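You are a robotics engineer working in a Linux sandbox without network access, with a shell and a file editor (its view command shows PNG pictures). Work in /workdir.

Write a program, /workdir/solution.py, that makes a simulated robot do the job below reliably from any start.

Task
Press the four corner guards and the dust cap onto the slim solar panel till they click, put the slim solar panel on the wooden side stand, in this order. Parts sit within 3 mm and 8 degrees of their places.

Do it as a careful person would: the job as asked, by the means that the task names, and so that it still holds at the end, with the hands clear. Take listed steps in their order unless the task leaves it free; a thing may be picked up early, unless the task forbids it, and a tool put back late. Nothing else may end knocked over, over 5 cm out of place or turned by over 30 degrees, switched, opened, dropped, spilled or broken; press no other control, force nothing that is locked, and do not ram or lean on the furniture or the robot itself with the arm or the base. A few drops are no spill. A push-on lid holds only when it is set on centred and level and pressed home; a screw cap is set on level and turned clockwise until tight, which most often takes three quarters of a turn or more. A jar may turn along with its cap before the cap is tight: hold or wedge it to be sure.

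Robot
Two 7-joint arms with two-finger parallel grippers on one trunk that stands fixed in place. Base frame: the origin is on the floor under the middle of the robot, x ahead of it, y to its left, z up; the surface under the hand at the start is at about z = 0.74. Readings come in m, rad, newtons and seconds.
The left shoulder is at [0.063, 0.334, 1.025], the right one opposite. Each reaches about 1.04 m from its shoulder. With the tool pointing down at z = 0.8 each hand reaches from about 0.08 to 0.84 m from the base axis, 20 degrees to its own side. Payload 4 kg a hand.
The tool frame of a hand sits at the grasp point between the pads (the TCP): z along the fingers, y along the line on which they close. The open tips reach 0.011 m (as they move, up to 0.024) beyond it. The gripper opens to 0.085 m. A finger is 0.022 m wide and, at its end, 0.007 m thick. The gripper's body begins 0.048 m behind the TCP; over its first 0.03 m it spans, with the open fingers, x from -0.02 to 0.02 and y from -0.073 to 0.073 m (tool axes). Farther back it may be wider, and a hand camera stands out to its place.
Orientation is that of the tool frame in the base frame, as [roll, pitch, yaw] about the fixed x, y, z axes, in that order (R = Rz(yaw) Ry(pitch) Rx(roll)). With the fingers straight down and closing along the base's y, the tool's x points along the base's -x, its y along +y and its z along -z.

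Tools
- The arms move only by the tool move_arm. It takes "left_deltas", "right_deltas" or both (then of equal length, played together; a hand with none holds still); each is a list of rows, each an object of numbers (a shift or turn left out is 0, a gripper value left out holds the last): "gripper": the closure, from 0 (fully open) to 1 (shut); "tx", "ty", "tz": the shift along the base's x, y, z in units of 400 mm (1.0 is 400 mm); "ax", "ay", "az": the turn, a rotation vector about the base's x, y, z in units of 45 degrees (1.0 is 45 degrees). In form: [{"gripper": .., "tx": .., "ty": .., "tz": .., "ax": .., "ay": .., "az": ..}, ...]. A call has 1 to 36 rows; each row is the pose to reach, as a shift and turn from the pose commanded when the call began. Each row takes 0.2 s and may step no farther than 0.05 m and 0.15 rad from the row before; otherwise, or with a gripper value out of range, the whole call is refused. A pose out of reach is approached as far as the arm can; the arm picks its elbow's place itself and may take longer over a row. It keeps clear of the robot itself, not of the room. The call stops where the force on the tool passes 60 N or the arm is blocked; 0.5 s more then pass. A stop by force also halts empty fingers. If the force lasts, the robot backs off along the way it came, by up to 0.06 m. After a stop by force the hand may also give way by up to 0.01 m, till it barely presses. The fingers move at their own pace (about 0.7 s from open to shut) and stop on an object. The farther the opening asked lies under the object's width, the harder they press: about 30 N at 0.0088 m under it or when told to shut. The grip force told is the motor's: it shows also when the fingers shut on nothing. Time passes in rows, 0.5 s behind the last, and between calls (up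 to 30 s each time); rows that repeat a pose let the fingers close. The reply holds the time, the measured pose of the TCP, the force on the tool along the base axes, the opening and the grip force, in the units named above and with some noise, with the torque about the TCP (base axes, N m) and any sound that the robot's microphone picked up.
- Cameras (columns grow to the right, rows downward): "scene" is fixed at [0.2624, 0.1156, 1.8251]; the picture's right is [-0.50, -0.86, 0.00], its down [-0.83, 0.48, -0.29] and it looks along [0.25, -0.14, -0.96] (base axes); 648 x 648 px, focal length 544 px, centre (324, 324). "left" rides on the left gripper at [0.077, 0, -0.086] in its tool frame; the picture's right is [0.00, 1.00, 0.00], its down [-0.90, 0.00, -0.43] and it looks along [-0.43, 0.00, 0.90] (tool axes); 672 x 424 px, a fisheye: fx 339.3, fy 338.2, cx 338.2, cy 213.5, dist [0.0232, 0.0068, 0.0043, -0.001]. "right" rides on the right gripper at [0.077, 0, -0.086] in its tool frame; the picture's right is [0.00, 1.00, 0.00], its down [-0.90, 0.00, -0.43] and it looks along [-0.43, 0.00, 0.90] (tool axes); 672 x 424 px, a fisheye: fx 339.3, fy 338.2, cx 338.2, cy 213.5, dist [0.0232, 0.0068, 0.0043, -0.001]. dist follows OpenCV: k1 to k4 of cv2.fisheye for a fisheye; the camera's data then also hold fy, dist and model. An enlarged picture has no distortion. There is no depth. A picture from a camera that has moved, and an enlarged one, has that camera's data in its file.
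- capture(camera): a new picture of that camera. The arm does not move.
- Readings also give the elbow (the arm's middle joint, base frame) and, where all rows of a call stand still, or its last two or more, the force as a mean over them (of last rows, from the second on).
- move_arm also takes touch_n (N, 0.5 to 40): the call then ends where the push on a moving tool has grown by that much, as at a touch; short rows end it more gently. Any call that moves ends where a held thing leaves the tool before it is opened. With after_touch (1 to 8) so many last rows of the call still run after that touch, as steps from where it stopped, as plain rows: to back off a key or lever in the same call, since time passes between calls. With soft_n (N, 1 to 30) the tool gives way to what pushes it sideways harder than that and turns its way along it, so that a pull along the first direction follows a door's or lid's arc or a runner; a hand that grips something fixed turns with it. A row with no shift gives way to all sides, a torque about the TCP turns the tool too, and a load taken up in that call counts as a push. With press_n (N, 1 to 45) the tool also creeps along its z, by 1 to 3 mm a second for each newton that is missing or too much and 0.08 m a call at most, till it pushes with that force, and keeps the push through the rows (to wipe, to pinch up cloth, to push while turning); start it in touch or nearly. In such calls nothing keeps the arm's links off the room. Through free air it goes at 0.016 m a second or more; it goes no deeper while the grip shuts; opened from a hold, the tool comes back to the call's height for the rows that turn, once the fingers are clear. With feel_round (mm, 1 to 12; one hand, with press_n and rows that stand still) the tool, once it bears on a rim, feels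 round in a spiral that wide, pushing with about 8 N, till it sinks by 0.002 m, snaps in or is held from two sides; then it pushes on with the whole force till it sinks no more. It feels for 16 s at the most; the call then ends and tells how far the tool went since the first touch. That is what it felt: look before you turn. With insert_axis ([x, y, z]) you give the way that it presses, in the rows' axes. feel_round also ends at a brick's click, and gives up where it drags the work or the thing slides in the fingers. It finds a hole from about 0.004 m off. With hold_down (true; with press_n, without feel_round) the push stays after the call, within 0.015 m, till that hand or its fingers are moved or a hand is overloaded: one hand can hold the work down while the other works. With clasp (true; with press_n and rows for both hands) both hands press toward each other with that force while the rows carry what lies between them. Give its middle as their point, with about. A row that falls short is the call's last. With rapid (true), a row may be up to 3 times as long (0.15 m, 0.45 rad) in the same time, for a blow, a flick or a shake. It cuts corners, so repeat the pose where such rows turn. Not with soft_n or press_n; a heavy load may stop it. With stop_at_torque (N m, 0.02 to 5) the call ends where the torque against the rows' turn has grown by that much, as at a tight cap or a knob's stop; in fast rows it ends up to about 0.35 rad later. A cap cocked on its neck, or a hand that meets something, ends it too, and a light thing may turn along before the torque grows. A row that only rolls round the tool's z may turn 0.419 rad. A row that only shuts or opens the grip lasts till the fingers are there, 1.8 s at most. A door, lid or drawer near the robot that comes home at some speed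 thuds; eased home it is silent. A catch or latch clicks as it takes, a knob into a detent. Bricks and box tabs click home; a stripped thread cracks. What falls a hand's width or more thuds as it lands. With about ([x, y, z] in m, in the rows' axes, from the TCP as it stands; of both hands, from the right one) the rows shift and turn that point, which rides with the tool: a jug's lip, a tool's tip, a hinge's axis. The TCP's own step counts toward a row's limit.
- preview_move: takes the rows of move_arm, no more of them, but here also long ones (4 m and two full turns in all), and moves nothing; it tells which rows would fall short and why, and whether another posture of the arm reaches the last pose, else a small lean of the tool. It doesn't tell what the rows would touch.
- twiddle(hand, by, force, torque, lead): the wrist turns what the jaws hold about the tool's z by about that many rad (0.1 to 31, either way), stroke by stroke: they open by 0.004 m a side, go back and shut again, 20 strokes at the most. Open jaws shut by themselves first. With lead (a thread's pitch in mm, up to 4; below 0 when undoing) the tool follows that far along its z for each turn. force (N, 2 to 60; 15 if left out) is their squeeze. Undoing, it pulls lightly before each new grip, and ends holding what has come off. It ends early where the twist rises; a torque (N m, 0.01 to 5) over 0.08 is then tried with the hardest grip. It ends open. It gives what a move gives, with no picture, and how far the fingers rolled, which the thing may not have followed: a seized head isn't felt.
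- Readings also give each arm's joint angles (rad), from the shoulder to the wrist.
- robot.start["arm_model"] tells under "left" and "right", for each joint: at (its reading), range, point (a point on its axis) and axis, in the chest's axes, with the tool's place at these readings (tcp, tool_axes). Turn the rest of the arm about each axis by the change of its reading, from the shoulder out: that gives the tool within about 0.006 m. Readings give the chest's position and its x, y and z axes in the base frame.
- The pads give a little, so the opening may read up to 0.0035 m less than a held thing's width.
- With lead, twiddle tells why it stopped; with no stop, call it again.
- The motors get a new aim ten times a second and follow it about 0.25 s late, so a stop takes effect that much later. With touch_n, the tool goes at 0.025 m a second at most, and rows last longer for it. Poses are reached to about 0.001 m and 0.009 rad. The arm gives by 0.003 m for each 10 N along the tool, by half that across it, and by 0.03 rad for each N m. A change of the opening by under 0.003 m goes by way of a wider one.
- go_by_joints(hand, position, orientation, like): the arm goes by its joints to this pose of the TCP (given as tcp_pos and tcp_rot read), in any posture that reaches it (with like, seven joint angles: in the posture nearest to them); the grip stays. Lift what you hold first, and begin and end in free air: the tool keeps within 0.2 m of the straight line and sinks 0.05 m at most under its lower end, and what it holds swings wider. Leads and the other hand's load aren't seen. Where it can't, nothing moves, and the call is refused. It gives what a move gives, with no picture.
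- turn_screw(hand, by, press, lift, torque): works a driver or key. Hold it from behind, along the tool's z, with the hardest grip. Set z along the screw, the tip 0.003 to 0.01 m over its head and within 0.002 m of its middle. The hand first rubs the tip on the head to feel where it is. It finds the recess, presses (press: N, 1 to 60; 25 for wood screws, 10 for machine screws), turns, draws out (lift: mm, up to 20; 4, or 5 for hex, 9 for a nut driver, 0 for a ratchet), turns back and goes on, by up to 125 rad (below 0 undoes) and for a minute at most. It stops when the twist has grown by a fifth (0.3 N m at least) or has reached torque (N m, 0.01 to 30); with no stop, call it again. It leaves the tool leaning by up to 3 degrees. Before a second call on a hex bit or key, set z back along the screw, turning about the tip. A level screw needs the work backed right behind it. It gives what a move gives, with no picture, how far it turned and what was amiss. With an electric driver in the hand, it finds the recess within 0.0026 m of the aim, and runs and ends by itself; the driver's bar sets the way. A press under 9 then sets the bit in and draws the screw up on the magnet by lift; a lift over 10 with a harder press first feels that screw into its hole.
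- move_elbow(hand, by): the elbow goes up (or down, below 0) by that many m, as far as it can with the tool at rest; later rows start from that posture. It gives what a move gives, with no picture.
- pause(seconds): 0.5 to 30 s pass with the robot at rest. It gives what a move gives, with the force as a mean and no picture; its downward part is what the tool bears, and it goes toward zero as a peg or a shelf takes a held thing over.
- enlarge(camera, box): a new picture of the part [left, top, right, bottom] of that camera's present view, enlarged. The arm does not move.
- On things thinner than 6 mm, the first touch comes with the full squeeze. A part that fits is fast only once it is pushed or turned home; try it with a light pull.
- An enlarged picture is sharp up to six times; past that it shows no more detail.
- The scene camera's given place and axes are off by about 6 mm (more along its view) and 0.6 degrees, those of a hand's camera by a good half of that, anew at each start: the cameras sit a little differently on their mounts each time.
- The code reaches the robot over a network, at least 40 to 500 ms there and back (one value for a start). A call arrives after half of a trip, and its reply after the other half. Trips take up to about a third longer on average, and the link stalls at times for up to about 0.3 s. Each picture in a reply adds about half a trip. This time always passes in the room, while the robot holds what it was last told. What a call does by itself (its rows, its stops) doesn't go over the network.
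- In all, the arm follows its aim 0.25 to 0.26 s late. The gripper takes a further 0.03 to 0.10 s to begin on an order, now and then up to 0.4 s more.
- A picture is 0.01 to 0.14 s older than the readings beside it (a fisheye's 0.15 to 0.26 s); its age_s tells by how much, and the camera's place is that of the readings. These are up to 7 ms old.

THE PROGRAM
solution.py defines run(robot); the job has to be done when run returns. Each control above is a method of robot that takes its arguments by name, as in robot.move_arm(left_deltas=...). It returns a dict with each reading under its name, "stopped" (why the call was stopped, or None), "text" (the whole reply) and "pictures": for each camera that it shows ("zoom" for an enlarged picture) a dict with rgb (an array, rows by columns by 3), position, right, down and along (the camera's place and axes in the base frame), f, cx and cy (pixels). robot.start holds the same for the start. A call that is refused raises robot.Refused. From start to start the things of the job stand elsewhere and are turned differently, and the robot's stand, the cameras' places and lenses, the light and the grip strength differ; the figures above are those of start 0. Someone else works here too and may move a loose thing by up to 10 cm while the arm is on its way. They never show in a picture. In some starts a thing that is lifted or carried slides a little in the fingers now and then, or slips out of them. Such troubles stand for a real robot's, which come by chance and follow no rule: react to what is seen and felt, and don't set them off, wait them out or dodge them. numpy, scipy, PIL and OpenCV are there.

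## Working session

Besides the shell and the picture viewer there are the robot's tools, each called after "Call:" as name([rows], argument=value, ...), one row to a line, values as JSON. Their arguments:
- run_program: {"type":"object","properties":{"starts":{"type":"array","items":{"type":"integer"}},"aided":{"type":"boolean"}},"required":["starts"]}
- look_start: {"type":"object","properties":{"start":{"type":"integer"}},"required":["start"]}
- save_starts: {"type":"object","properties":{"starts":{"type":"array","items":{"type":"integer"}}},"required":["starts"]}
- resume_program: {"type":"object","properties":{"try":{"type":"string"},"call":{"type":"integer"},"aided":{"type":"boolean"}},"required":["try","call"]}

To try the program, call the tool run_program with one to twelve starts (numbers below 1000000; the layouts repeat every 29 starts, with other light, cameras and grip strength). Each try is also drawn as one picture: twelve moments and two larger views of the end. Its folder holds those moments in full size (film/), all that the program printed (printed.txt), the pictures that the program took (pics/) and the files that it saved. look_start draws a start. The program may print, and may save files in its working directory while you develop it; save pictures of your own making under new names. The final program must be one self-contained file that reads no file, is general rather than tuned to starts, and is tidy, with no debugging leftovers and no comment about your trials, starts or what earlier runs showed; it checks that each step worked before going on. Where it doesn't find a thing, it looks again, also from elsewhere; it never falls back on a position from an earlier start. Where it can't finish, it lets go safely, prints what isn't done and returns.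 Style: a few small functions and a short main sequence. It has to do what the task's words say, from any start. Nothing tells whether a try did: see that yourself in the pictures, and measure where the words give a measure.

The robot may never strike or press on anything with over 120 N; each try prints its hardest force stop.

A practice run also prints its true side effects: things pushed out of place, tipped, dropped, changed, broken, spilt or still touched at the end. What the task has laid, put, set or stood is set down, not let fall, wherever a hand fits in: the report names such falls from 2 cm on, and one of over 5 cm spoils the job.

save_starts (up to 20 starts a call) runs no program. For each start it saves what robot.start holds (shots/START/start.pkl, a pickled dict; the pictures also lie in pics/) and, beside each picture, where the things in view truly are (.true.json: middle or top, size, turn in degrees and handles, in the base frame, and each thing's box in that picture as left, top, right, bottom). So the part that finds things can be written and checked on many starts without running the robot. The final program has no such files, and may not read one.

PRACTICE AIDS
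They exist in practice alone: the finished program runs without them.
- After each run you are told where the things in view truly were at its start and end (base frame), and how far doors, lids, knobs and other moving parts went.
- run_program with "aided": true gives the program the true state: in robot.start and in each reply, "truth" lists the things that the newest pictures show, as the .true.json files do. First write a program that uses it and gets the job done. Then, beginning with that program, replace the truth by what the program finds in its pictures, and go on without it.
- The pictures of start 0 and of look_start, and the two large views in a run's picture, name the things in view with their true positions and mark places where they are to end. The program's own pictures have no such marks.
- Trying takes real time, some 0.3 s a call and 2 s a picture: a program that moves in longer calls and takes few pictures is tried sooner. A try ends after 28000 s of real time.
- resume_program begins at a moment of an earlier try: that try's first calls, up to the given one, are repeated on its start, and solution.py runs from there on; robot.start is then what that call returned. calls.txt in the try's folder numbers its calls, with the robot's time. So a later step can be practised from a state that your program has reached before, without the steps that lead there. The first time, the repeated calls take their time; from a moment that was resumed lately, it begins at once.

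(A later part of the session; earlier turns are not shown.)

```bash
cd /workdir && cat dev/build.sh && dev/build.sh final && wc -l solution.py && diff solution.py dev/good5.py && echo same; python3 -m py_compile solution.py; sed -n 1,330p solution.py
```

```text
#!/bin/bash
cd /workdir
{ cat dev/p1_geometry.py; echo; echo; cat dev/p2_vision.py dev/p3_motion.py dev/p4_job.py; } | cat -s | python3 -c "
import sys,re
s=sys.stdin.read()
s=re.sub(r'\n+(?=(def |class |# -----))', '\n\n\n', s)
s=re.sub(r'(# -----[^\n]*)\n+', r'\1\n\n', s)
sys.stdout.write(s)" > dev/final.py
if [ "$1" = final ]; then cp dev/final.py solution.py; else cat dev/final.py dev/wrap.py > solution.py; fi
python3 -c "import ast;ast.parse(open('solution.py').read())" && wc -l solution.py
1123 solution.py
1123 solution.py
same
"""Press four corner guards and a dust cap onto a slim solar panel, then lay it on the wooden stand.

The hand cameras find everything. Each is calibrated on the panel before its hand does fine work.
The panel is assembled on the two rubber pads of the fixture, which bear its corners.
Poses are 4 x 4 matrices in metres; the outlines of things are written in millimetres.
"""
from collections import namedtuple
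from contextlib import suppress
from itertools import islice, product

import cv2
import numpy as np
from numpy.linalg import inv, norm
from scipy.optimize import least_squares
from scipy.spatial import ConvexHull
from scipy.spatial.transform import Rotation

MM = 0.001
TABLE = 0.74
SHELF = TABLE + 0.024       # top of the rubber pads, and of the wooden stand
THICKNESS = 0.016           # of the panel; its pose lies in the middle of its upper face
OVER_PARTS = TABLE + 0.04   # the panel passes over all else at this height
OVER_PANEL = TABLE + 0.07   # and so do fingertips and small parts at this one
REACH = 0.718               # from shoulder to wrist
WRIST = 0.31                # from wrist to TCP
LEANS = (-0.6, 1.0)         # how far a hand can lean at the table, with its camera down and up
TOPPLES = 0.62              # a small part that is let go at a greater tilt falls over
USUAL_POSTURE = [0, 0.5, 0, 1.4, 0, 1.4, 0]
ATTEMPTS = 15


class Retry(Exception):
    """A step did not go as planned."""


# ---------------------------------------------------------------- geometry

def frame(place=(0, 0, 0), turn=(0, 0, 0)):
    pose = np.eye(4)
    pose[:3, :3], pose[:3, 3] = Rotation.from_rotvec(turn).as_matrix(), place
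    return pose


def flat(place, yaw):
    return frame(place, (0, 0, yaw))


def apply(pose, points):
    return np.asarray(points) @ pose[:3, :3].T + pose[:3, 3]


def raised(pose, by):
    return frame((0, 0, by)) @ pose


def turn_of(pose):
    return Rotation.from_matrix(pose[:3, :3]).as_rotvec()


def heading(pose):
    return np.arctan2(pose[1, 0], pose[0, 0])


def tilt(pose):
    return np.arccos(np.clip(pose[2, 2], -1, 1))


def gap(a, b):
    """Distance and angle between two poses."""
    return norm((a - b)[:3, 3]), norm(turn_of(a @ inv(b)))


def wrap(angle):
    return (angle + np.pi) % (2 * np.pi) - np.pi


def hand_pose(place, yaw, lean=(0, 0)):
    """Fingers down, turned by yaw, then leaned by a level rotation vector."""
    return frame(place, (*lean, 0)) @ flat((0, 0, 0), yaw) @ frame(turn=(0, np.pi, 0))


def yaw_and_lean(pose):
    up = -pose[:3, 2]
    lean = np.array([-up[1], up[0]]) / np.sinc(np.arccos(min(up[2], 1)) / np.pi)
    x = (frame(turn=(*-lean, 0)) @ pose)[:3, 0]
    return np.arctan2(-x[1], -x[0]), lean


def adjust(misfit, freedom, tolerance):
    """Robust fit of small motions. freedom: the expected mm and degrees along each motion's axes."""
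    freedom = np.ravel(freedom)
    free = np.flatnonzero(freedom)

    def motions(x):
        steps = np.bincount(free, x, len(freedom)).reshape(-1, 6)
        return [frame(s[:3] * MM, np.radians(s[3:])) for s in steps]

    def errors(x):
        e = misfit(*motions(x))
        robust = np.sign(e) * tolerance * np.sqrt(np.log1p((e / tolerance) ** 2))
        return np.r_[robust, 0.06 * np.sqrt(len(e)) * x / freedom[free]]

    best = motions(least_squares(errors, np.zeros(len(free)), max_nfev=25, ftol=1e-4).x)
    return best, np.abs(misfit(*best))


def best_of(fits, good_enough=0):
    """Of (pose, error) the first that is good enough, or else the best."""
    best = None, np.inf
    for fit in fits:
        best = fit if fit[1] < best[1] else best
        if best[1] < good_enough:
            break
    return best


# ---------------------------------------------------------------- shapes

def prism(outline, bottom, top):
    return np.array([(x, y, z) for x, y in outline for z in (bottom, top)]) * MM


def box(x0, x1, y0, y1, bottom, top):
    return prism([(x0, y0), (x1, y0), (x1, y1), (x0, y1)], bottom, top)


def circle(radius, count=24):
    angles = np.linspace(0, 2 * np.pi, count, endpoint=False)
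    return radius * np.c_[np.cos(angles), np.sin(angles)]


def mirrored(x0, x1, y0, y1):
    return [(s * x0, s * x1, t * y0, t * y1) for s, t in product((-1, 1), repeat=2)]


def placed(pose, shape):
    return [apply(pose, piece) for piece in shape]


def bottom(pose, shape):
    return apply(pose, np.vstack(shape))[:, 2].min()


def separation(a, b):
    """At least this much room lies between two convex hulls."""
    return max((p.points @ q.equations[:, :3].T + q.equations[:, 3]).min(0).max() for p, q in ((a, b), (b, a)))


def tip_reach(width):
    """How far the fingertips stand beyond the TCP at this opening."""
    return np.sqrt(0.05715 ** 2 - (width / 2 - 0.0052) ** 2) - 0.033


def gripper_shape(width):
    """Convex pieces in the tool frame."""
    tip, half = tip_reach(width) / MM, width / 2 / MM
    pieces = [box(-24, 24, -36, 36, -62, -48)]
    for s in (-1, 1):
        pieces += [box(-11, 11, s * half, s * (half + 7), tip - 38, tip),
                   box(-11, 11, s * half, s * (half + 14), tip - 45, tip - 8),
                   np.vstack([box(-19, 19, s * (half - 2), s * (half + 30), tip - 45, tip - 36),
                              box(-20, 20, s * 8, s * 73, -62, -58)])]
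    return pieces

WRIST_SHAPE = [box(20, 100, -22, 22, -112, -64), box(0, 90, -48, 48, -190, -140), prism(circle(50, 8), -330, -80)]


def hand_room(pose, width, obstacles):
    """How far the hand at this pose stays from each of some convex hulls."""
    hand = [ConvexHull(piece) for piece in placed(pose, gripper_shape(width) + WRIST_SHAPE)]
    return np.array([min(separation(piece, other) for piece in hand) for other in obstacles])

# The origin of a small part lies under it, on the axis of its pin or bore. A guard's walls face +x and +y.
# shape: convex pieces, of which the fingers hold the last;
# hold: height of the fingertips on it, and by how much it grows as the hand leans to the level and beyond;
# lead: offset from which its walls slide up to the panel's corner.
Part = namedtuple('Part', 'name colour shape width hold turns lead seats')
GUARD = Part('corner guard', 'orange',
             [prism([(13.5, 13.5), (-15.9, 13.5), (-15.9, -4), (-4, -15.9), (13.5, -15.9)], 12, 14.1),
              box(10.7, 13.5, -15.9, 13.5, 0, 12), box(-15.9, 13.5, 10.7, 13.5, 0, 12), prism(circle(3, 8), 2, 12),
              np.vstack([box(-7.7, 7.7, -7, 7, 14, 27.9), box(-7, 7, -7.7, 7.7, 14, 27.9),
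                         box(-7, 7, -7, 7, 14, 28.6)])],
             0.016, (0.0158, 0.0115, 0.021), 4, (0.0015, 0.0015, 0),
             [flat((0.13 * u, 0.019 * v, -0.0117), np.arctan2(v, u) - np.pi / 4)
              for u, v in product((-1, 1), repeat=2)])
UPTURNED_GUARD = GUARD._replace(shape=[np.vstack(GUARD.shape)], width=0.0294, hold=(0.017, 0, 0))
CAP = Part('dust cap', 'red',
           [np.vstack([prism(circle(9.3), 0, 9), prism(circle(9.2), 0, 14.6), prism(circle(8), 0, 15.8)])],
           0.0186, (0.004, 0.008, -0.004), 12, (0, 0, 0), [frame((0.088, 0, 0.0033))])
PANEL = Part('solar panel', 'blue', [box(-143, 143, -29, 29, -16, 0)], 0.058, (-0.0135, 0.011, 0), 2, None, [])

LOOSE_ROOM = np.vstack([prism(circle(24, 8), 0, 15), prism(circle(15, 8), 0, 30)])

# A pattern is a thing seen from above: (weight, colours, rectangles). The panel's connector is at its +x end.
PANEL_PATTERN = [(0.25, 'blue', [(-115, 68, -20, 20)]),
                 (0.2, 'dark orange', mirrored(121, 139, 10, 28)),
                 (0.12, 'dark red', [(78, 98, -13, 13)]),
                 (0.08, 'pale orange', mirrored(121, 137, 0, 7)),
                 (0.15, 'pale', [(102, 116, -26, 26), (-114, 114, 24, 28), (-114, 114, -28, -24)]),
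                 (0.1, 'green wood', [(-140, 140, 50, 95)]),
                 (0.1, 'green wood', [(-140, 140, -95, -50)])]
Furniture = namedtuple('Furniture', 'name least_score shape pattern')
FIXTURE = Furniture('fixture', 0.6, [box(s * 108, s * 152, -45, 45, -24, 0) for s in (-1, 1)],
                    [(0.35, 'dark', mirrored(112, 148, 34, 43)),
                     (0.2, 'dark orange', mirrored(122, 148, 10, 34)),
                     (0.25, 'pale blue', mirrored(0, 105, 0, 40)),
                     (0.2, 'green pale', mirrored(153, 165, 0, 44) + mirrored(108, 152, 47, 60))])
STAND = Furniture('stand', 0.72, [box(-160, 160, -80, 80, -24, 0)],
                  [(0.1, 'wood', mirrored(0, 153, 40, 73)),
                   (0.45, 'wood orange pale', mirrored(0, 153, 55, 73) + mirrored(125, 153, 40, 73)),
                   (0.45, 'green dark', mirrored(0, 157, 77, 97) + mirrored(157, 177, 0, 77))])
LEAFLET = Furniture('leaflet', 0.7, [np.vstack([box(-5, 195, -215, 215, 0, 5), box(135, 195, -215, 215, 260, 270)])],
                    [(0.45, 'pale', [(4, 18, -205, 205)]),
                     (0.35, 'green unseen', [(-16, -4, -205, 205)]),
                     (0.2, 'green unseen', [(-5, 15, 222, 240), (-5, 15, -240, -222)])])


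def panel_edges():
    """Points on the panel's dark-to-bright edges, the way across them, and the dark side's height."""
    rows = []

    def line(start, end, across, step, count=8):
        rows.extend((*p, -1, *across, 0, step) for p in np.linspace(start, end, count))

    for s in (-1, 1):
        line((-113, 22.2 * s), (66, 22.2 * s), (0, s), 0, 30)
        line((79, 13.8 * s), (97, 13.8 * s), (0, s), 3)
        line((-23.55 + 93.95 * s, -19), (-23.55 + 93.95 * s, 19), (s, 0), 0, 12)
        line((88.2 + 10.65 * s, -11), (88.2 + 10.65 * s, 11), (s, 0), 3)
        for e in (-1, 1):
            line((120 * e, 11 * s), (120 * e, 23 * s), (-e, 0), 1)
            line((122 * e, 9 * s), (134 * e, 9 * s), (0, -s), 1)
            rows.extend((130 * e + 3.65 * x, 19 * s + 3.65 * y, 0, x, y, 0, 0) for x, y in circle(1, 12))
    rows = np.array(rows)
    return rows[:, :3] * MM, rows[:, 3:6], rows[:, 6] * MM

PANEL_EDGES = panel_edges()


# ---------------------------------------------------------------- vision

COLOURS = 'unseen green pale dark blue wood orange red'.split()
MAT = np.array([130, 165, 140], np.float32)


def camera_pose(picture):
    axes = np.array([picture[key] for key in ('right', 'down', 'along')]).T
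    return frame(picture['position'], Rotation.from_matrix(axes).as_rotvec())


def excess(rgb, a, b):
    return (rgb[..., a] - rgb[..., b]) / (rgb[..., a] + rgb[..., b] + 20)


class View:
    """An enlarged picture of a hand camera, balanced on the green mat."""

    def __init__(self, picture, arm):
        self.f, self.centre = picture['f'], np.array([picture['cx'], picture['cy']]) - 0.5
        self.given = camera_pose(picture)
        self.pose = self.given @ arm.correction
        self.tool = self.given @ inv(arm.mount)
        self.gripper = placed(self.tool, gripper_shape(arm.width))
        rgb = picture['rgb'].astype(np.float32)
        mat = (excess(rgb, 1, 0) > 0.04) & (excess(rgb, 1, 2) > 0.02) & (rgb[..., 1] > 70)
        if mat.mean() > 0.15:
            arm.balance = MAT / np.median(rgb[mat], axis=0)
        self.rgb = rgb * arm.balance

    def project(self, points, pose=None):
        local = apply(inv(self.pose if pose is None else pose), points)
        return local[..., :2] / np.maximum(local[..., 2:], 0.001) * self.f + self.centre

    def ray(self, pixel):
        way = self.pose[:3, :3] @ (*(pixel - self.centre) / self.f, 1)
        return way / norm(way)

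    def pixel_size(self, points):
        return (points - self.pose[:3, 3]) @ self.pose[:3, 2] / self.f

    def covered(self, pieces, margin):
        """Where these convex pieces fill the picture."""
        mask = np.zeros(self.rgb.shape[:2], np.uint8)
        for piece in pieces:
            hull = cv2.convexHull(np.clip(self.project(piece), -9999, 9999).astype(np.int32))
            cv2.fillConvexPoly(mask, hull, 1)
            cv2.polylines(mask, [hull], True, 1, int(np.clip(2 * margin / self.pixel_size(piece[0]), 1, 99)))
        return mask > 0

    def colours(self, hidden=()):
        """For each pixel its place in COLOURS."""
        rgb = cv2.GaussianBlur(self.rgb, (0, 0), 0.8)
        warm, yellow = excess(rgb, 0, 1), excess(rgb, 1, 2)
        tests = {'unseen': self.covered([*self.gripper, *hidden], 0.004),
                 'red': (warm > 0.16) & (yellow < 0.16),
                 'orange': (warm > 0.17) | (excess(rgb, 0, 2) > 0.3),
                 'blue': (excess(rgb, 2, 0) > 0.13) & (yellow < -0.05),
                 'green': (warm < -0.06) & (yellow > 0.02) & (rgb[..., 1] > 70),
                 'dark': rgb.max(2) < 95,
                 'wood': yellow > 0.13}
        numbers = [COLOURS.index(name) for name in tests]
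        return np.select(list(tests.values()), numbers, COLOURS.index('pale')).astype(np.uint8)


def sample(image, pixels, outside, interpolation=cv2.INTER_LINEAR):
    pixels = pixels.astype(np.float32)
    return cv2.remap(image, pixels[..., 0], pixels[..., 1], interpolation, borderValue=outside)


def colour_map(views, centre, radius, cell, hidden=()):
    """The colours in the level plane round centre, each from the nearest camera that sees it."""
    steps = np.arange(-radius, radius, cell)
    points = np.stack(np.meshgrid(steps, steps, [0], indexing='ij'), -1)[:, :, 0] + centre
    colours, nearest = np.zeros(points.shape[:2], np.uint8), np.full(points.shape[:2], np.inf)
    for view in views:
        seen = sample(view.colours(hidden), view.project(points), 0, cv2.INTER_NEAREST)
        distance = np.where(seen > 0, norm(points - view.pose[:3, 3], axis=2), np.inf)
        colours, nearest = np.where(distance < nearest, seen, colours), np.minimum(distance, nearest)
    return points, colours


def among(colours, names):
    return np.isin(colours, [COLOURS.index(name) for name in names.split()])


def pattern_scores(colours, pattern, yaw, cell):
    steps = np.arange(-int(0.245 / cell), int(0.245 / cell) + 1) * cell / MM
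    x, y = np.meshgrid(steps, steps, indexing='ij')
    u, v = x * np.cos(yaw) + y * np.sin(yaw), y * np.cos(yaw) - x * np.sin(yaw)
    scores = 1
```

Call:
run_program(starts=[127,128,129,130,131,132,133,134,135,136,137,138])

```text
start 127: the program ran to its end; ended at 291 s after 217 calls; force stops 0; side effects: none; picture: runs/038_start127/film.png
truly, at the start (base frame, m): corner guard middle [0.423, 0.297, 0.754], turned 62.0 degrees; corner guard middle [0.36, 0.081, 0.754], turned 160.0 degrees; corner guard middle [0.555, 0.332, 0.754], turned -73.0 degrees; corner guard middle [0.677, 0.236, 0.754], turned -87.0 degrees; dust cap middle [0.42, 0.06, 0.748], turned 80.0 degrees; slim solar panel middle [0.606, 0.046, 0.757], turned 120.0 degrees; wooden side stand top [0.518, -0.247, 0.764], turned -90.0 degrees; leaflet middle [0.83, 0.082, 0.873], turned -90.0 degrees; spring plunger middle [0.518, -0.497, 0.773], turned -90.0 degrees; spring plunger middle [0.568, -0.497, 0.773], turned -90.0 degrees; spring plunger middle [0.468, -0.497, 0.773], turned -90.0 degrees; spring plunger middle [0.618, -0.497, 0.773], turned -90.0 degrees; plunger holder middle [0.518, -0.497, 0.748], turned -90.0 degrees; spring plunger middle [0.418, -0.497, 0.773], turned -90.0 degrees
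truly, at the end (base frame, m): corner guard middle [0.501, -0.118, 0.784], turned 90.0 degrees; corner guard middle [0.501, -0.375, 0.784], turned 180.0 degrees; corner guard middle [0.537, -0.118, 0.784], turned 1.0 degrees; corner guard middle [0.537, -0.375, 0.784], turned -90.0 degrees; dust cap middle [0.519, -0.159, 0.791], turned 81.0 degrees; slim solar panel middle [0.519, -0.247, 0.777], turned 90.0 degrees; wooden side stand top [0.518, -0.247, 0.764], turned -90.0 degrees; spring plunger middle [0.418, -0.497, 0.773], turned -90.0 degrees; spring plunger middle [0.468, -0.497, 0.773], turned -90.0 degrees; spring plunger middle [0.518, -0.497, 0.773], turned -90.0 degrees; spring plunger middle [0.568, -0.497, 0.773], turned -90.0 degrees; plunger holder middle [0.518, -0.497, 0.748], turned -90.0 degrees; spring plunger middle [0.618, -0.497, 0.773], turned -90.0 degrees; union nut middle [0.403, -0.646, 0.747], turned 90.0 degrees; union nut middle [0.411, -0.713, 0.747], turned 90.0 degrees
Done: all five parts have clicked in, and the panel lies on the stand.

start 128: the program ran to its end; ended at 388 s after 264 calls; force stops 0; side effects: none; picture: runs/038_start128/film.png
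truly, at the start (base frame, m): corner guard middle [0.652, 0.055, 0.754], turned 74.0 degrees; corner guard middle [0.69, 0.24, 0.754], turned -91.0 degrees; corner guard middle [0.37, -0.247, 0.754], turned -146.0 degrees; corner guard middle [0.339, -0.15, 0.754], turned -174.0 degrees; dust cap middle [0.408, -0.081, 0.748], turned 44.0 degrees; slim solar panel middle [0.479, 0.184, 0.753], turned -131.0 degrees; wooden side stand top [0.518, -0.347, 0.764], turned -90.0 degrees; spring plunger middle [0.468, -0.597, 0.773], turned -90.0 degrees; spring plunger middle [0.518, -0.597, 0.773], turned -90.0 degrees; spring plunger middle [0.418, -0.597, 0.773], turned -90.0 degrees; spring plunger middle [0.568, -0.597, 0.773], turned -90.0 degrees; black plug middle [0.654, 0.544, 0.746], turned -90.0 degrees; plunger holder middle [0.518, -0.597, 0.748], turned -90.0 degrees
truly, at the end (base frame, m): corner guard middle [0.536, -0.219, 0.784], turned 1.0 degrees; corner guard middle [0.5, -0.219, 0.784], turned 90.0 degrees; corner guard middle [0.537, -0.477, 0.784], turned -90.0 degrees; corner guard middle [0.501, -0.477, 0.784], turned -180.0 degrees; dust cap middle [0.519, -0.436, 0.791], turned 44.0 degrees; slim solar panel middle [0.519, -0.348, 0.777], turned -90.0 degrees; wooden side stand top [0.518, -0.347, 0.764], turned -90.0 degrees; spring plunger middle [0.418, -0.597, 0.773], turned -90.0 degrees; spring plunger middle [0.468, -0.597, 0.773], turned -90.0 degrees; spring plunger middle [0.518, -0.597, 0.773], turned -90.0 degrees; spring plunger middle [0.568, -0.597, 0.773], turned -90.0 degrees; plunger holder middle [0.518, -0.597, 0.748], turned -90.0 degrees; spring plunger middle [0.618, -0.597, 0.773], turned -90.0 degrees; black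 plug middle [0.654, 0.544, 0.746], turned -90.0 degrees; union nut middle [0.403, -0.746, 0.747], turned 90.0 degrees
Looking again: the fingers met something on their way to the solar panel.
Done: all five parts have clicked in, and the panel lies on the stand.

start 129: the program ran to its end; ended at 934 s after 333 calls; force stops 0; side effects: slim solar panel was let fall 2 cm into its place; picture: runs/038_start129/film.png
truly, at the start (base frame, m): corner guard middle [0.788, 0.294, 0.754], turned -176.0 degrees; corner guard middle [0.64, 0.213, 0.754], turned 168.0 degrees; corner guard middle [0.742, 0.033, 0.754], turned -121.0 degrees; corner guard middle [0.483, -0.196, 0.754], turned -70.0 degrees; dust cap middle [0.467, 0.025, 0.748], turned 64.0 degrees; slim solar panel middle [0.464, 0.211, 0.753], turned 78.0 degrees; wooden side stand top [0.618, -0.347, 0.764], turned -90.0 degrees
truly, at the end (base frame, m): corner guard middle [0.788, 0.294, 0.754], turned -176.0 degrees; corner guard middle [0.653, 0.205, 0.754], turned 167.0 degrees; corner guard middle [0.742, 0.033, 0.754], turned -121.0 degrees; corner guard middle [0.483, -0.196, 0.754], turned -70.0 degrees; dust cap middle [0.467, 0.025, 0.748], turned 64.0 degrees; slim solar panel middle [0.605, 0.085, 0.767], turned 85.0 degrees; wooden side stand top [0.618, -0.347, 0.764], turned -90.0 degrees; spring plunger middle [0.518, -0.597, 0.773], turned -90.0 degrees; spring plunger middle [0.568, -0.597, 0.773], turned -90.0 degrees; spring plunger middle [0.618, -0.597, 0.773], turned -90.0 degrees; plunger holder middle [0.618, -0.597, 0.748], turned -90.0 degrees; spring plunger middle [0.668, -0.597, 0.773], turned -90.0 degrees
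Looking again: the fingers met something on their way to the solar panel.
Looking again: the right arm stopped short: stopped in row 9 (right hand): the held thing left the tool; the commanded pose is now the measured one.
Looking again: the fingers met something on their way to the solar panel.
Looking again: the fingers met something on their way to the solar panel.
Looking again: the fingers met something on their way to the solar panel.
Looking again: the fingers met something on their way to the solar panel.
Looking again: the fingers met something on their way to the solar panel.
Looking again: the fingers met something on their way to the solar panel.
Looking again: the fingers met something on their way to the solar panel.
Looking again: the fingers met something on their way to the solar panel.
Looking again: the fingers met something on their way to the solar panel.
Looking again: the fingers met something on their way to the solar panel.
Looking again: the fingers met something on their way to the solar panel.
Looking again: the fingers met something on their way to the solar panel.
Looking again: the fingers met something on their way to the solar panel.
Not done: 4 corner guards and 1 dust caps are still to be pressed on, and the panel is not seen to lie on the stand.

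start 130: the program ran to its end; ended at 802 s after 417 calls; force stops 0; side effects: none; picture: runs/038_start130/film.png
truly, at the start (base frame, m): corner guard middle [0.465, 0.241, 0.754], turned 105.0 degrees; corner guard middle [0.683, 0.278, 0.754], turned -172.0 degrees; corner guard middle [0.592, 0.265, 0.754], turned -95.0 degrees; corner guard middle [0.474, 0.016, 0.754], turned -130.0 degrees; dust cap middle [0.459, -0.092, 0.748], turned 85.0 degrees; slim solar panel middle [0.656, 0.01, 0.757], turned 116.0 degrees; wooden side stand top [0.568, -0.297, 0.764], turned -90.0 degrees; spring plunger middle [0.518, -0.547, 0.773], turned -90.0 degrees; spring plunger middle [0.468, -0.547, 0.773], turned -90.0 degrees
truly, at the end (base frame, m): corner guard middle [0.55, -0.426, 0.784], turned -180.0 degrees; corner guard middle [0.586, -0.169, 0.784], turned 0.0 degrees; corner guard middle [0.55, -0.169, 0.784], turned 90.0 degrees; corner guard middle [0.586, -0.426, 0.784], turned -90.0 degrees; dust cap middle [0.568, -0.21, 0.791], turned 55.0 degrees; slim solar panel middle [0.568, -0.298, 0.777], turned 90.0 degrees; wooden side stand top [0.568, -0.297, 0.764], turned -90.0 degrees; spring plunger middle [0.468, -0.547, 0.773], turned -90.0 degrees; spring plunger middle [0.518, -0.547, 0.773], turned -90.0 degrees; spring plunger middle [0.568, -0.547, 0.773], turned -90.0 degrees; plunger holder middle [0.568, -0.547, 0.748], turned -90.0 degrees; spring plunger middle [0.618, -0.547, 0.773], turned -90.0 degrees; spring plunger middle [0.668, -0.547, 0.773], turned -90.0 degrees; union nut middle [0.453, -0.696, 0.747], turned 90.0 degrees
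Looking again: the left arm stopped short: stopped in row 1 (left hand): the held thing left the tool; the commanded pose is now the measured one.
Looking again: the right arm stopped short: stopped in row 20 (right hand): the held thing left the tool; the commanded pose is now the measured one.
Looking again: the panel has moved.
Done: all five parts have clicked in, and the panel lies on the stand.

start 131: the program ran to its end; ended at 300 s after 200 calls; force stops 0; side effects: none; picture: runs/038_start131/film.png
truly, at the start (base frame, m): corner guard middle [0.74, 0.244, 0.754], turned 1.0 degrees; corner guard middle [0.539, 0.242, 0.754], turned -118.0 degrees; corner guard middle [0.432, 0.076, 0.754], turned 174.0 degrees; corner guard middle [0.54, -0.057, 0.754], turned 118.0 degrees; dust cap middle [0.549, 0.15, 0.748], turned -24.0 degrees; slim solar panel middle [0.658, 0.048, 0.777], turned -90.0 degrees; wooden side stand top [0.618, -0.297, 0.764], turned -90.0 degrees; leaflet middle [0.851, -0.153, 0.873], turned -102.0 degrees
truly, at the end (base frame, m): corner guard middle [0.6, -0.169, 0.784], turned 89.0 degrees; corner guard middle [0.636, -0.169, 0.784], turned 0.0 degrees; corner guard middle [0.635, -0.426, 0.784], turned -90.0 degrees; corner guard middle [0.599, -0.426, 0.784], turned 179.0 degrees; dust cap middle [0.617, -0.386, 0.791], turned -24.0 degrees; slim solar panel middle [0.617, -0.298, 0.777], turned -90.0 degrees; wooden side stand top [0.618, -0.297, 0.764], turned -90.0 degrees; spring plunger middle [0.518, -0.547, 0.773], turned -90.0 degrees; spring plunger middle [0.568, -0.547, 0.773], turned -90.0 degrees; spring plunger middle [0.618, -0.547, 0.773], turned -90.0 degrees; plunger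 holder middle [0.618, -0.547, 0.748], turned -90.0 degrees; spring plunger middle [0.668, -0.547, 0.773], turned -90.0 degrees; union nut middle [0.503, -0.696, 0.747], turned 90.0 degrees; spring plunger middle [0.718, -0.547, 0.773], turned -90.0 degrees
Done: all five parts have clicked in, and the panel lies on the stand.

start 132: the program ran to its end; ended at 736 s after 422 calls; force stops 0; side effects: none; picture: runs/038_start132/film.png
truly, at the start (base frame, m): corner guard middle [0.722, 0.184, 0.754], turned -38.0 degrees; corner guard middle [0.462, -0.057, 0.754], turned -94.0 degrees; corner guard middle [0.823, 0.211, 0.754], turned -141.0 degrees; corner guard middle [0.687, 0.289, 0.754], turned 151.0 degrees; dust cap middle [0.458, -0.115, 0.748], turned -76.0 degrees; slim solar panel middle [0.515, 0.298, 0.753], turned 73.0 degrees; wooden side stand top [0.568, -0.297, 0.764], turned -90.0 degrees; leaflet middle [0.776, -0.115, 0.873], turned -91.0 degrees; black plug middle [0.704, 0.594, 0.746], turned -90.0 degrees
truly, at the end (base frame, m): corner guard middle [0.549, -0.169, 0.784], turned 90.0 degrees; corner guard middle [0.55, -0.426, 0.784], turned -179.0 degrees; corner guard middle [0.586, -0.426, 0.784], turned -89.0 degrees; corner guard middle [0.585, -0.168, 0.784], turned 1.0 degrees; dust cap middle [0.567, -0.209, 0.791], turned -97.0 degrees; slim solar panel middle [0.567, -0.297, 0.777], turned 90.0 degrees; wooden side stand top [0.568, -0.297, 0.764], turned -90.0 degrees; spring plunger middle [0.468, -0.547, 0.773], turned -90.0 degrees; spring plunger middle [0.518, -0.547, 0.773], turned -90.0 degrees; spring plunger middle [0.568, -0.547, 0.773], turned -90.0 degrees; plunger holder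 middle [0.568, -0.547, 0.748], turned -90.0 degrees; spring plunger middle [0.618, -0.547, 0.773], turned -90.0 degrees; spring plunger middle [0.668, -0.547, 0.773], turned -90.0 degrees; union nut middle [0.453, -0.696, 0.747], turned 90.0 degrees
Looking again: the left arm stopped short: stopped in row 1 (left hand): the held thing left the tool; the commanded pose is now the measured one.
Looking again: the fingers missed the corner guard.
Looking again: the fingers met something on their way to the corner guard.
Looking again: the panel has moved.
Done: all five parts have clicked in, and the panel lies on the stand.

start 133: the program ran to its end; ended at 350 s after 250 calls; force stops 0; side effects: none; picture: runs/038_start133/film.png
truly, at the start (base frame, m): corner guard middle [0.493, 0.11, 0.754], turned -11.0 degrees; corner guard middle [0.579, 0.271, 0.754], turned 90.0 degrees; corner guard middle [0.796, 0.16, 0.754], turned -3.0 degrees; corner guard middle [0.398, -0.116, 0.754], turned -18.0 degrees; dust cap middle [0.407, 0.146, 0.748], turned 17.0 degrees; slim solar panel middle [0.584, 0.006, 0.757], turned -16.0 degrees; wooden side stand top [0.568, -0.297, 0.764], turned -90.0 degrees; leaflet middle [0.879, -0.111, 0.873], turned -98.0 degrees
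truly, at the end (base frame, m): corner guard middle [0.587, -0.169, 0.784], turned 0.0 degrees; corner guard middle [0.552, -0.169, 0.784], turned 90.0 degrees; corner guard middle [0.552, -0.427, 0.784], turned 180.0 degrees; corner guard middle [0.587, -0.427, 0.784], turned -90.0 degrees; dust cap middle [0.57, -0.386, 0.791], turned 18.0 degrees; slim solar panel middle [0.57, -0.298, 0.777], turned -90.0 degrees; wooden side stand top [0.568, -0.297, 0.764], turned -90.0 degrees; spring plunger middle [0.468, -0.547, 0.773], turned -90.0 degrees; spring plunger middle [0.518, -0.547, 0.773], turned -90.0 degrees; spring plunger middle [0.568, -0.547, 0.773], turned -90.0 degrees; plunger holder middle [0.568, -0.547, 0.748], turned -90.0 degrees; spring plunger middle [0.618, -0.547, 0.773], turned -90.0 degrees; spring plunger middle [0.668, -0.547, 0.773], turned -90.0 degrees; union nut middle [0.453, -0.696, 0.747], turned 90.0 degrees
Done: all five parts have clicked in, and the panel lies on the stand.

start 134: the program ran to its end; ended at 488 s after 271 calls; force stops 0; side effects: none; picture: runs/038_start134/film.png
truly, at the start (base frame, m): corner guard middle [0.531, 0.261, 0.754], turned -92.0 degrees; corner guard middle [0.532, 0.119, 0.754], turned -151.0 degrees; corner guard middle [0.776, 0.209, 0.754], turned 29.0 degrees; corner guard middle [0.563, -0.171, 0.754], turned 164.0 degrees; dust cap middle [0.467, -0.003, 0.748], turned 10.0 degrees; slim solar panel middle [0.652, -0.011, 0.757], turned -170.0 degrees; wooden side stand top [0.618, -0.397, 0.764], turned -90.0 degrees
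truly, at the end (base frame, m): corner guard middle [0.599, -0.269, 0.784], turned 90.0 degrees; corner guard middle [0.634, -0.269, 0.784], turned 1.0 degrees; corner guard middle [0.601, -0.527, 0.784], turned -179.0 degrees; corner guard middle [0.636, -0.526, 0.784], turned -89.0 degrees; dust cap middle [0.618, -0.486, 0.791], turned 11.0 degrees; slim solar panel middle [0.617, -0.398, 0.777], turned -90.0 degrees; wooden side stand top [0.618, -0.397, 0.764], turned -90.0 degrees; spring plunger middle [0.518, -0.647, 0.773], turned -90.0 degrees; spring plunger middle [0.568, -0.647, 0.773], turned -90.0 degrees; spring plunger middle [0.618, -0.647, 0.773], turned -90.0 degrees; plunger holder middle [0.618, -0.647, 0.748], turned -90.0 degrees; spring plunger middle [0.668, -0.647, 0.773], turned -90.0 degrees
Looking again: the fingers met something on their way to the solar panel.
Done: all five parts have clicked in, and the panel lies on the stand.

start 135: the program ran to its end; ended at 340 s after 221 calls; force stops 0; side effects: none; picture: runs/038_start135/film.png
truly, at the start (base frame, m): corner guard middle [0.532, 0.311, 0.754], turned 43.0 degrees; corner guard middle [0.602, 0.38, 0.754], turned -43.0 degrees; corner guard middle [0.492, 0.223, 0.754], turned -174.0 degrees; corner guard middle [0.755, 0.275, 0.754], turned -37.0 degrees; dust cap middle [0.558, 0.231, 0.748], turned -100.0 degrees; slim solar panel middle [0.612, 0.1, 0.757], turned -173.0 degrees; wooden side stand top [0.618, -0.247, 0.764], turned -90.0 degrees; black plug middle [0.754, 0.644, 0.746], turned -90.0 degrees
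truly, at the end (base frame, m): corner guard middle [0.637, -0.118, 0.784], turned 0.0 degrees; corner guard middle [0.602, -0.118, 0.784], turned 90.0 degrees; corner guard middle [0.638, -0.375, 0.784], turned -90.0 degrees; corner guard middle [0.602, -0.375, 0.784], turned -180.0 degrees; dust cap middle [0.62, -0.158, 0.791], turned 169.0 degrees; slim solar panel middle [0.62, -0.246, 0.777], turned 90.0 degrees; wooden side stand top [0.618, -0.247, 0.764], turned -90.0 degrees; spring plunger middle [0.518, -0.497, 0.773], turned -90.0 degrees; spring plunger middle [0.568, -0.497, 0.773], turned -90.0 degrees; spring plunger middle [0.618, -0.497, 0.773], turned -90.0 degrees; plunger holder middle [0.618, -0.497, 0.748], turned -90.0 degrees; union nut middle [0.503, -0.646, 0.747], turned 90.0 degrees; spring plunger middle [0.668, -0.497, 0.773], turned -90.0 degrees; spring plunger middle [0.718, -0.497, 0.773], turned -90.0 degrees; union nut middle [0.511, -0.713, 0.747], turned 90.0 degrees
Done: all five parts have clicked in, and the panel lies on the stand.

start 136: the program ran to its end; ended at 342 s after 233 calls; force stops 0; side effects: none; picture: runs/038_start136/film.png
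truly, at the start (base frame, m): corner guard middle [0.498, -0.004, 0.754], turned 12.0 degrees; corner guard middle [0.691, 0.196, 0.754], turned 91.0 degrees; corner guard middle [0.51, -0.063, 0.754], turned -162.0 degrees; corner guard middle [0.477, 0.091, 0.754], turned -33.0 degrees; dust cap middle [0.844, 0.048, 0.748], turned 110.0 degrees; slim solar panel middle [0.658, -0.052, 0.777], turned -90.0 degrees; wooden side stand top [0.618, -0.397, 0.764], turned -90.0 degrees; leaflet middle [0.831, -0.232, 0.873], turned -96.0 degrees
truly, at the end (base frame, m): corner guard middle [0.635, -0.525, 0.784], turned -90.0 degrees; corner guard middle [0.634, -0.267, 0.784], turned 1.0 degrees; corner guard middle [0.599, -0.525, 0.784], turned 180.0 degrees; corner guard middle [0.598, -0.267, 0.784], turned 90.0 degrees; dust cap middle [0.617, -0.484, 0.791], turned 170.0 degrees; slim solar panel middle [0.617, -0.396, 0.777], turned -90.0 degrees; wooden side stand top [0.618, -0.397, 0.764], turned -90.0 degrees; spring plunger middle [0.518, -0.647, 0.773], turned -90.0 degrees; spring plunger middle [0.568, -0.647, 0.773], turned -90.0 degrees; spring plunger middle [0.618, -0.647, 0.773], turned -90.0 degrees; plunger holder middle [0.618, -0.647, 0.748], turned -90.0 degrees; spring plunger middle [0.668, -0.647, 0.773], turned -90.0 degrees
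Done: all five parts have clicked in, and the panel lies on the stand.

start 137: the program ran to its end; ended at 403 s after 253 calls; force stops 0; side effects: none; picture: runs/038_start137/film.png
truly, at the start (base frame, m): corner guard middle [0.511, 0.206, 0.754], turned 142.0 degrees; corner guard middle [0.566, 0.327, 0.754], turned -96.0 degrees; corner guard middle [0.817, 0.291, 0.754], turned -110.0 degrees; corner guard middle [0.421, -0.08, 0.754], turned -128.0 degrees; dust cap middle [0.436, 0.159, 0.748], turned -69.0 degrees; slim solar panel middle [0.563, 0.071, 0.757], turned 175.0 degrees; wooden side stand top [0.568, -0.247, 0.764], turned -90.0 degrees
truly, at the end (base frame, m): corner guard middle [0.551, -0.118, 0.784], turned 90.0 degrees; corner guard middle [0.587, -0.118, 0.784], turned 0.0 degrees; corner guard middle [0.587, -0.375, 0.784], turned -90.0 degrees; corner guard middle [0.551, -0.375, 0.784], turned -180.0 degrees; dust cap middle [0.569, -0.335, 0.791], turned -69.0 degrees; slim solar panel middle [0.569, -0.247, 0.777], turned -90.0 degrees; wooden side stand top [0.568, -0.247, 0.764], turned -90.0 degrees; spring plunger middle [0.468, -0.497, 0.773], turned -90.0 degrees; spring plunger middle [0.518, -0.497, 0.773], turned -90.0 degrees; spring plunger middle [0.568, -0.497, 0.773], turned -90.0 degrees; plunger holder middle [0.568, -0.497, 0.748], turned -90.0 degrees; spring plunger middle [0.618, -0.497, 0.773], turned -90.0 degrees; union nut middle [0.453, -0.646, 0.747], turned 90.0 degrees; spring plunger middle [0.668, -0.497, 0.773], turned -90.0 degrees; union nut middle [0.461, -0.713, 0.747], turned 90.0 degrees
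Done: all five parts have clicked in, and the panel lies on the stand.

start 138: the program ran to its end; ended at 312 s after 232 calls; force stops 0; side effects: none; picture: runs/038_start138/film.png
truly, at the start (base frame, m): corner guard middle [0.628, 0.063, 0.754], turned 70.0 degrees; corner guard middle [0.668, 0.284, 0.754], turned 37.0 degrees; corner guard middle [0.44, 0.392, 0.754], turned -135.0 degrees; corner guard middle [0.367, 0.237, 0.754], turned 70.0 degrees; dust cap middle [0.426, 0.297, 0.748], turned 168.0 degrees; slim solar panel middle [0.353, 0.039, 0.753], turned -120.0 degrees; wooden side stand top [0.468, -0.197, 0.764], turned -90.0 degrees
truly, at the end (base frame, m): corner guard middle [0.488, -0.326, 0.784], turned -90.0 degrees; corner guard middle [0.487, -0.068, 0.784], turned 0.0 degrees; corner guard middle [0.451, -0.068, 0.784], turned 90.0 degrees; corner guard middle [0.452, -0.326, 0.784], turned 180.0 degrees; dust cap middle [0.47, -0.285, 0.791], turned 79.0 degrees; slim solar panel middle [0.47, -0.197, 0.777], turned -90.0 degrees; wooden side stand top [0.468, -0.197, 0.764], turned -90.0 degrees; spring plunger middle [0.418, -0.447, 0.773], turned -90.0 degrees; spring plunger middle [0.468, -0.447, 0.773], turned -90.0 degrees; spring plunger middle [0.368, -0.447, 0.773], turned -90.0 degrees; spring plunger middle [0.518, -0.447, 0.773], turned -90.0 degrees; plunger holder middle [0.468, -0.447, 0.748], turned -90.0 degrees; spring plunger middle [0.568, -0.447, 0.773], turned -90.0 degrees; union nut middle [0.353, -0.596, 0.747], turned 90.0 degrees; union nut middle [0.361, -0.663, 0.747], turned 90.0 degrees; vacuum bar middle [0.488, -0.722, 0.773], turned -90.0 degrees
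Done: all five parts have clicked in, and the panel lies on the stand.
```

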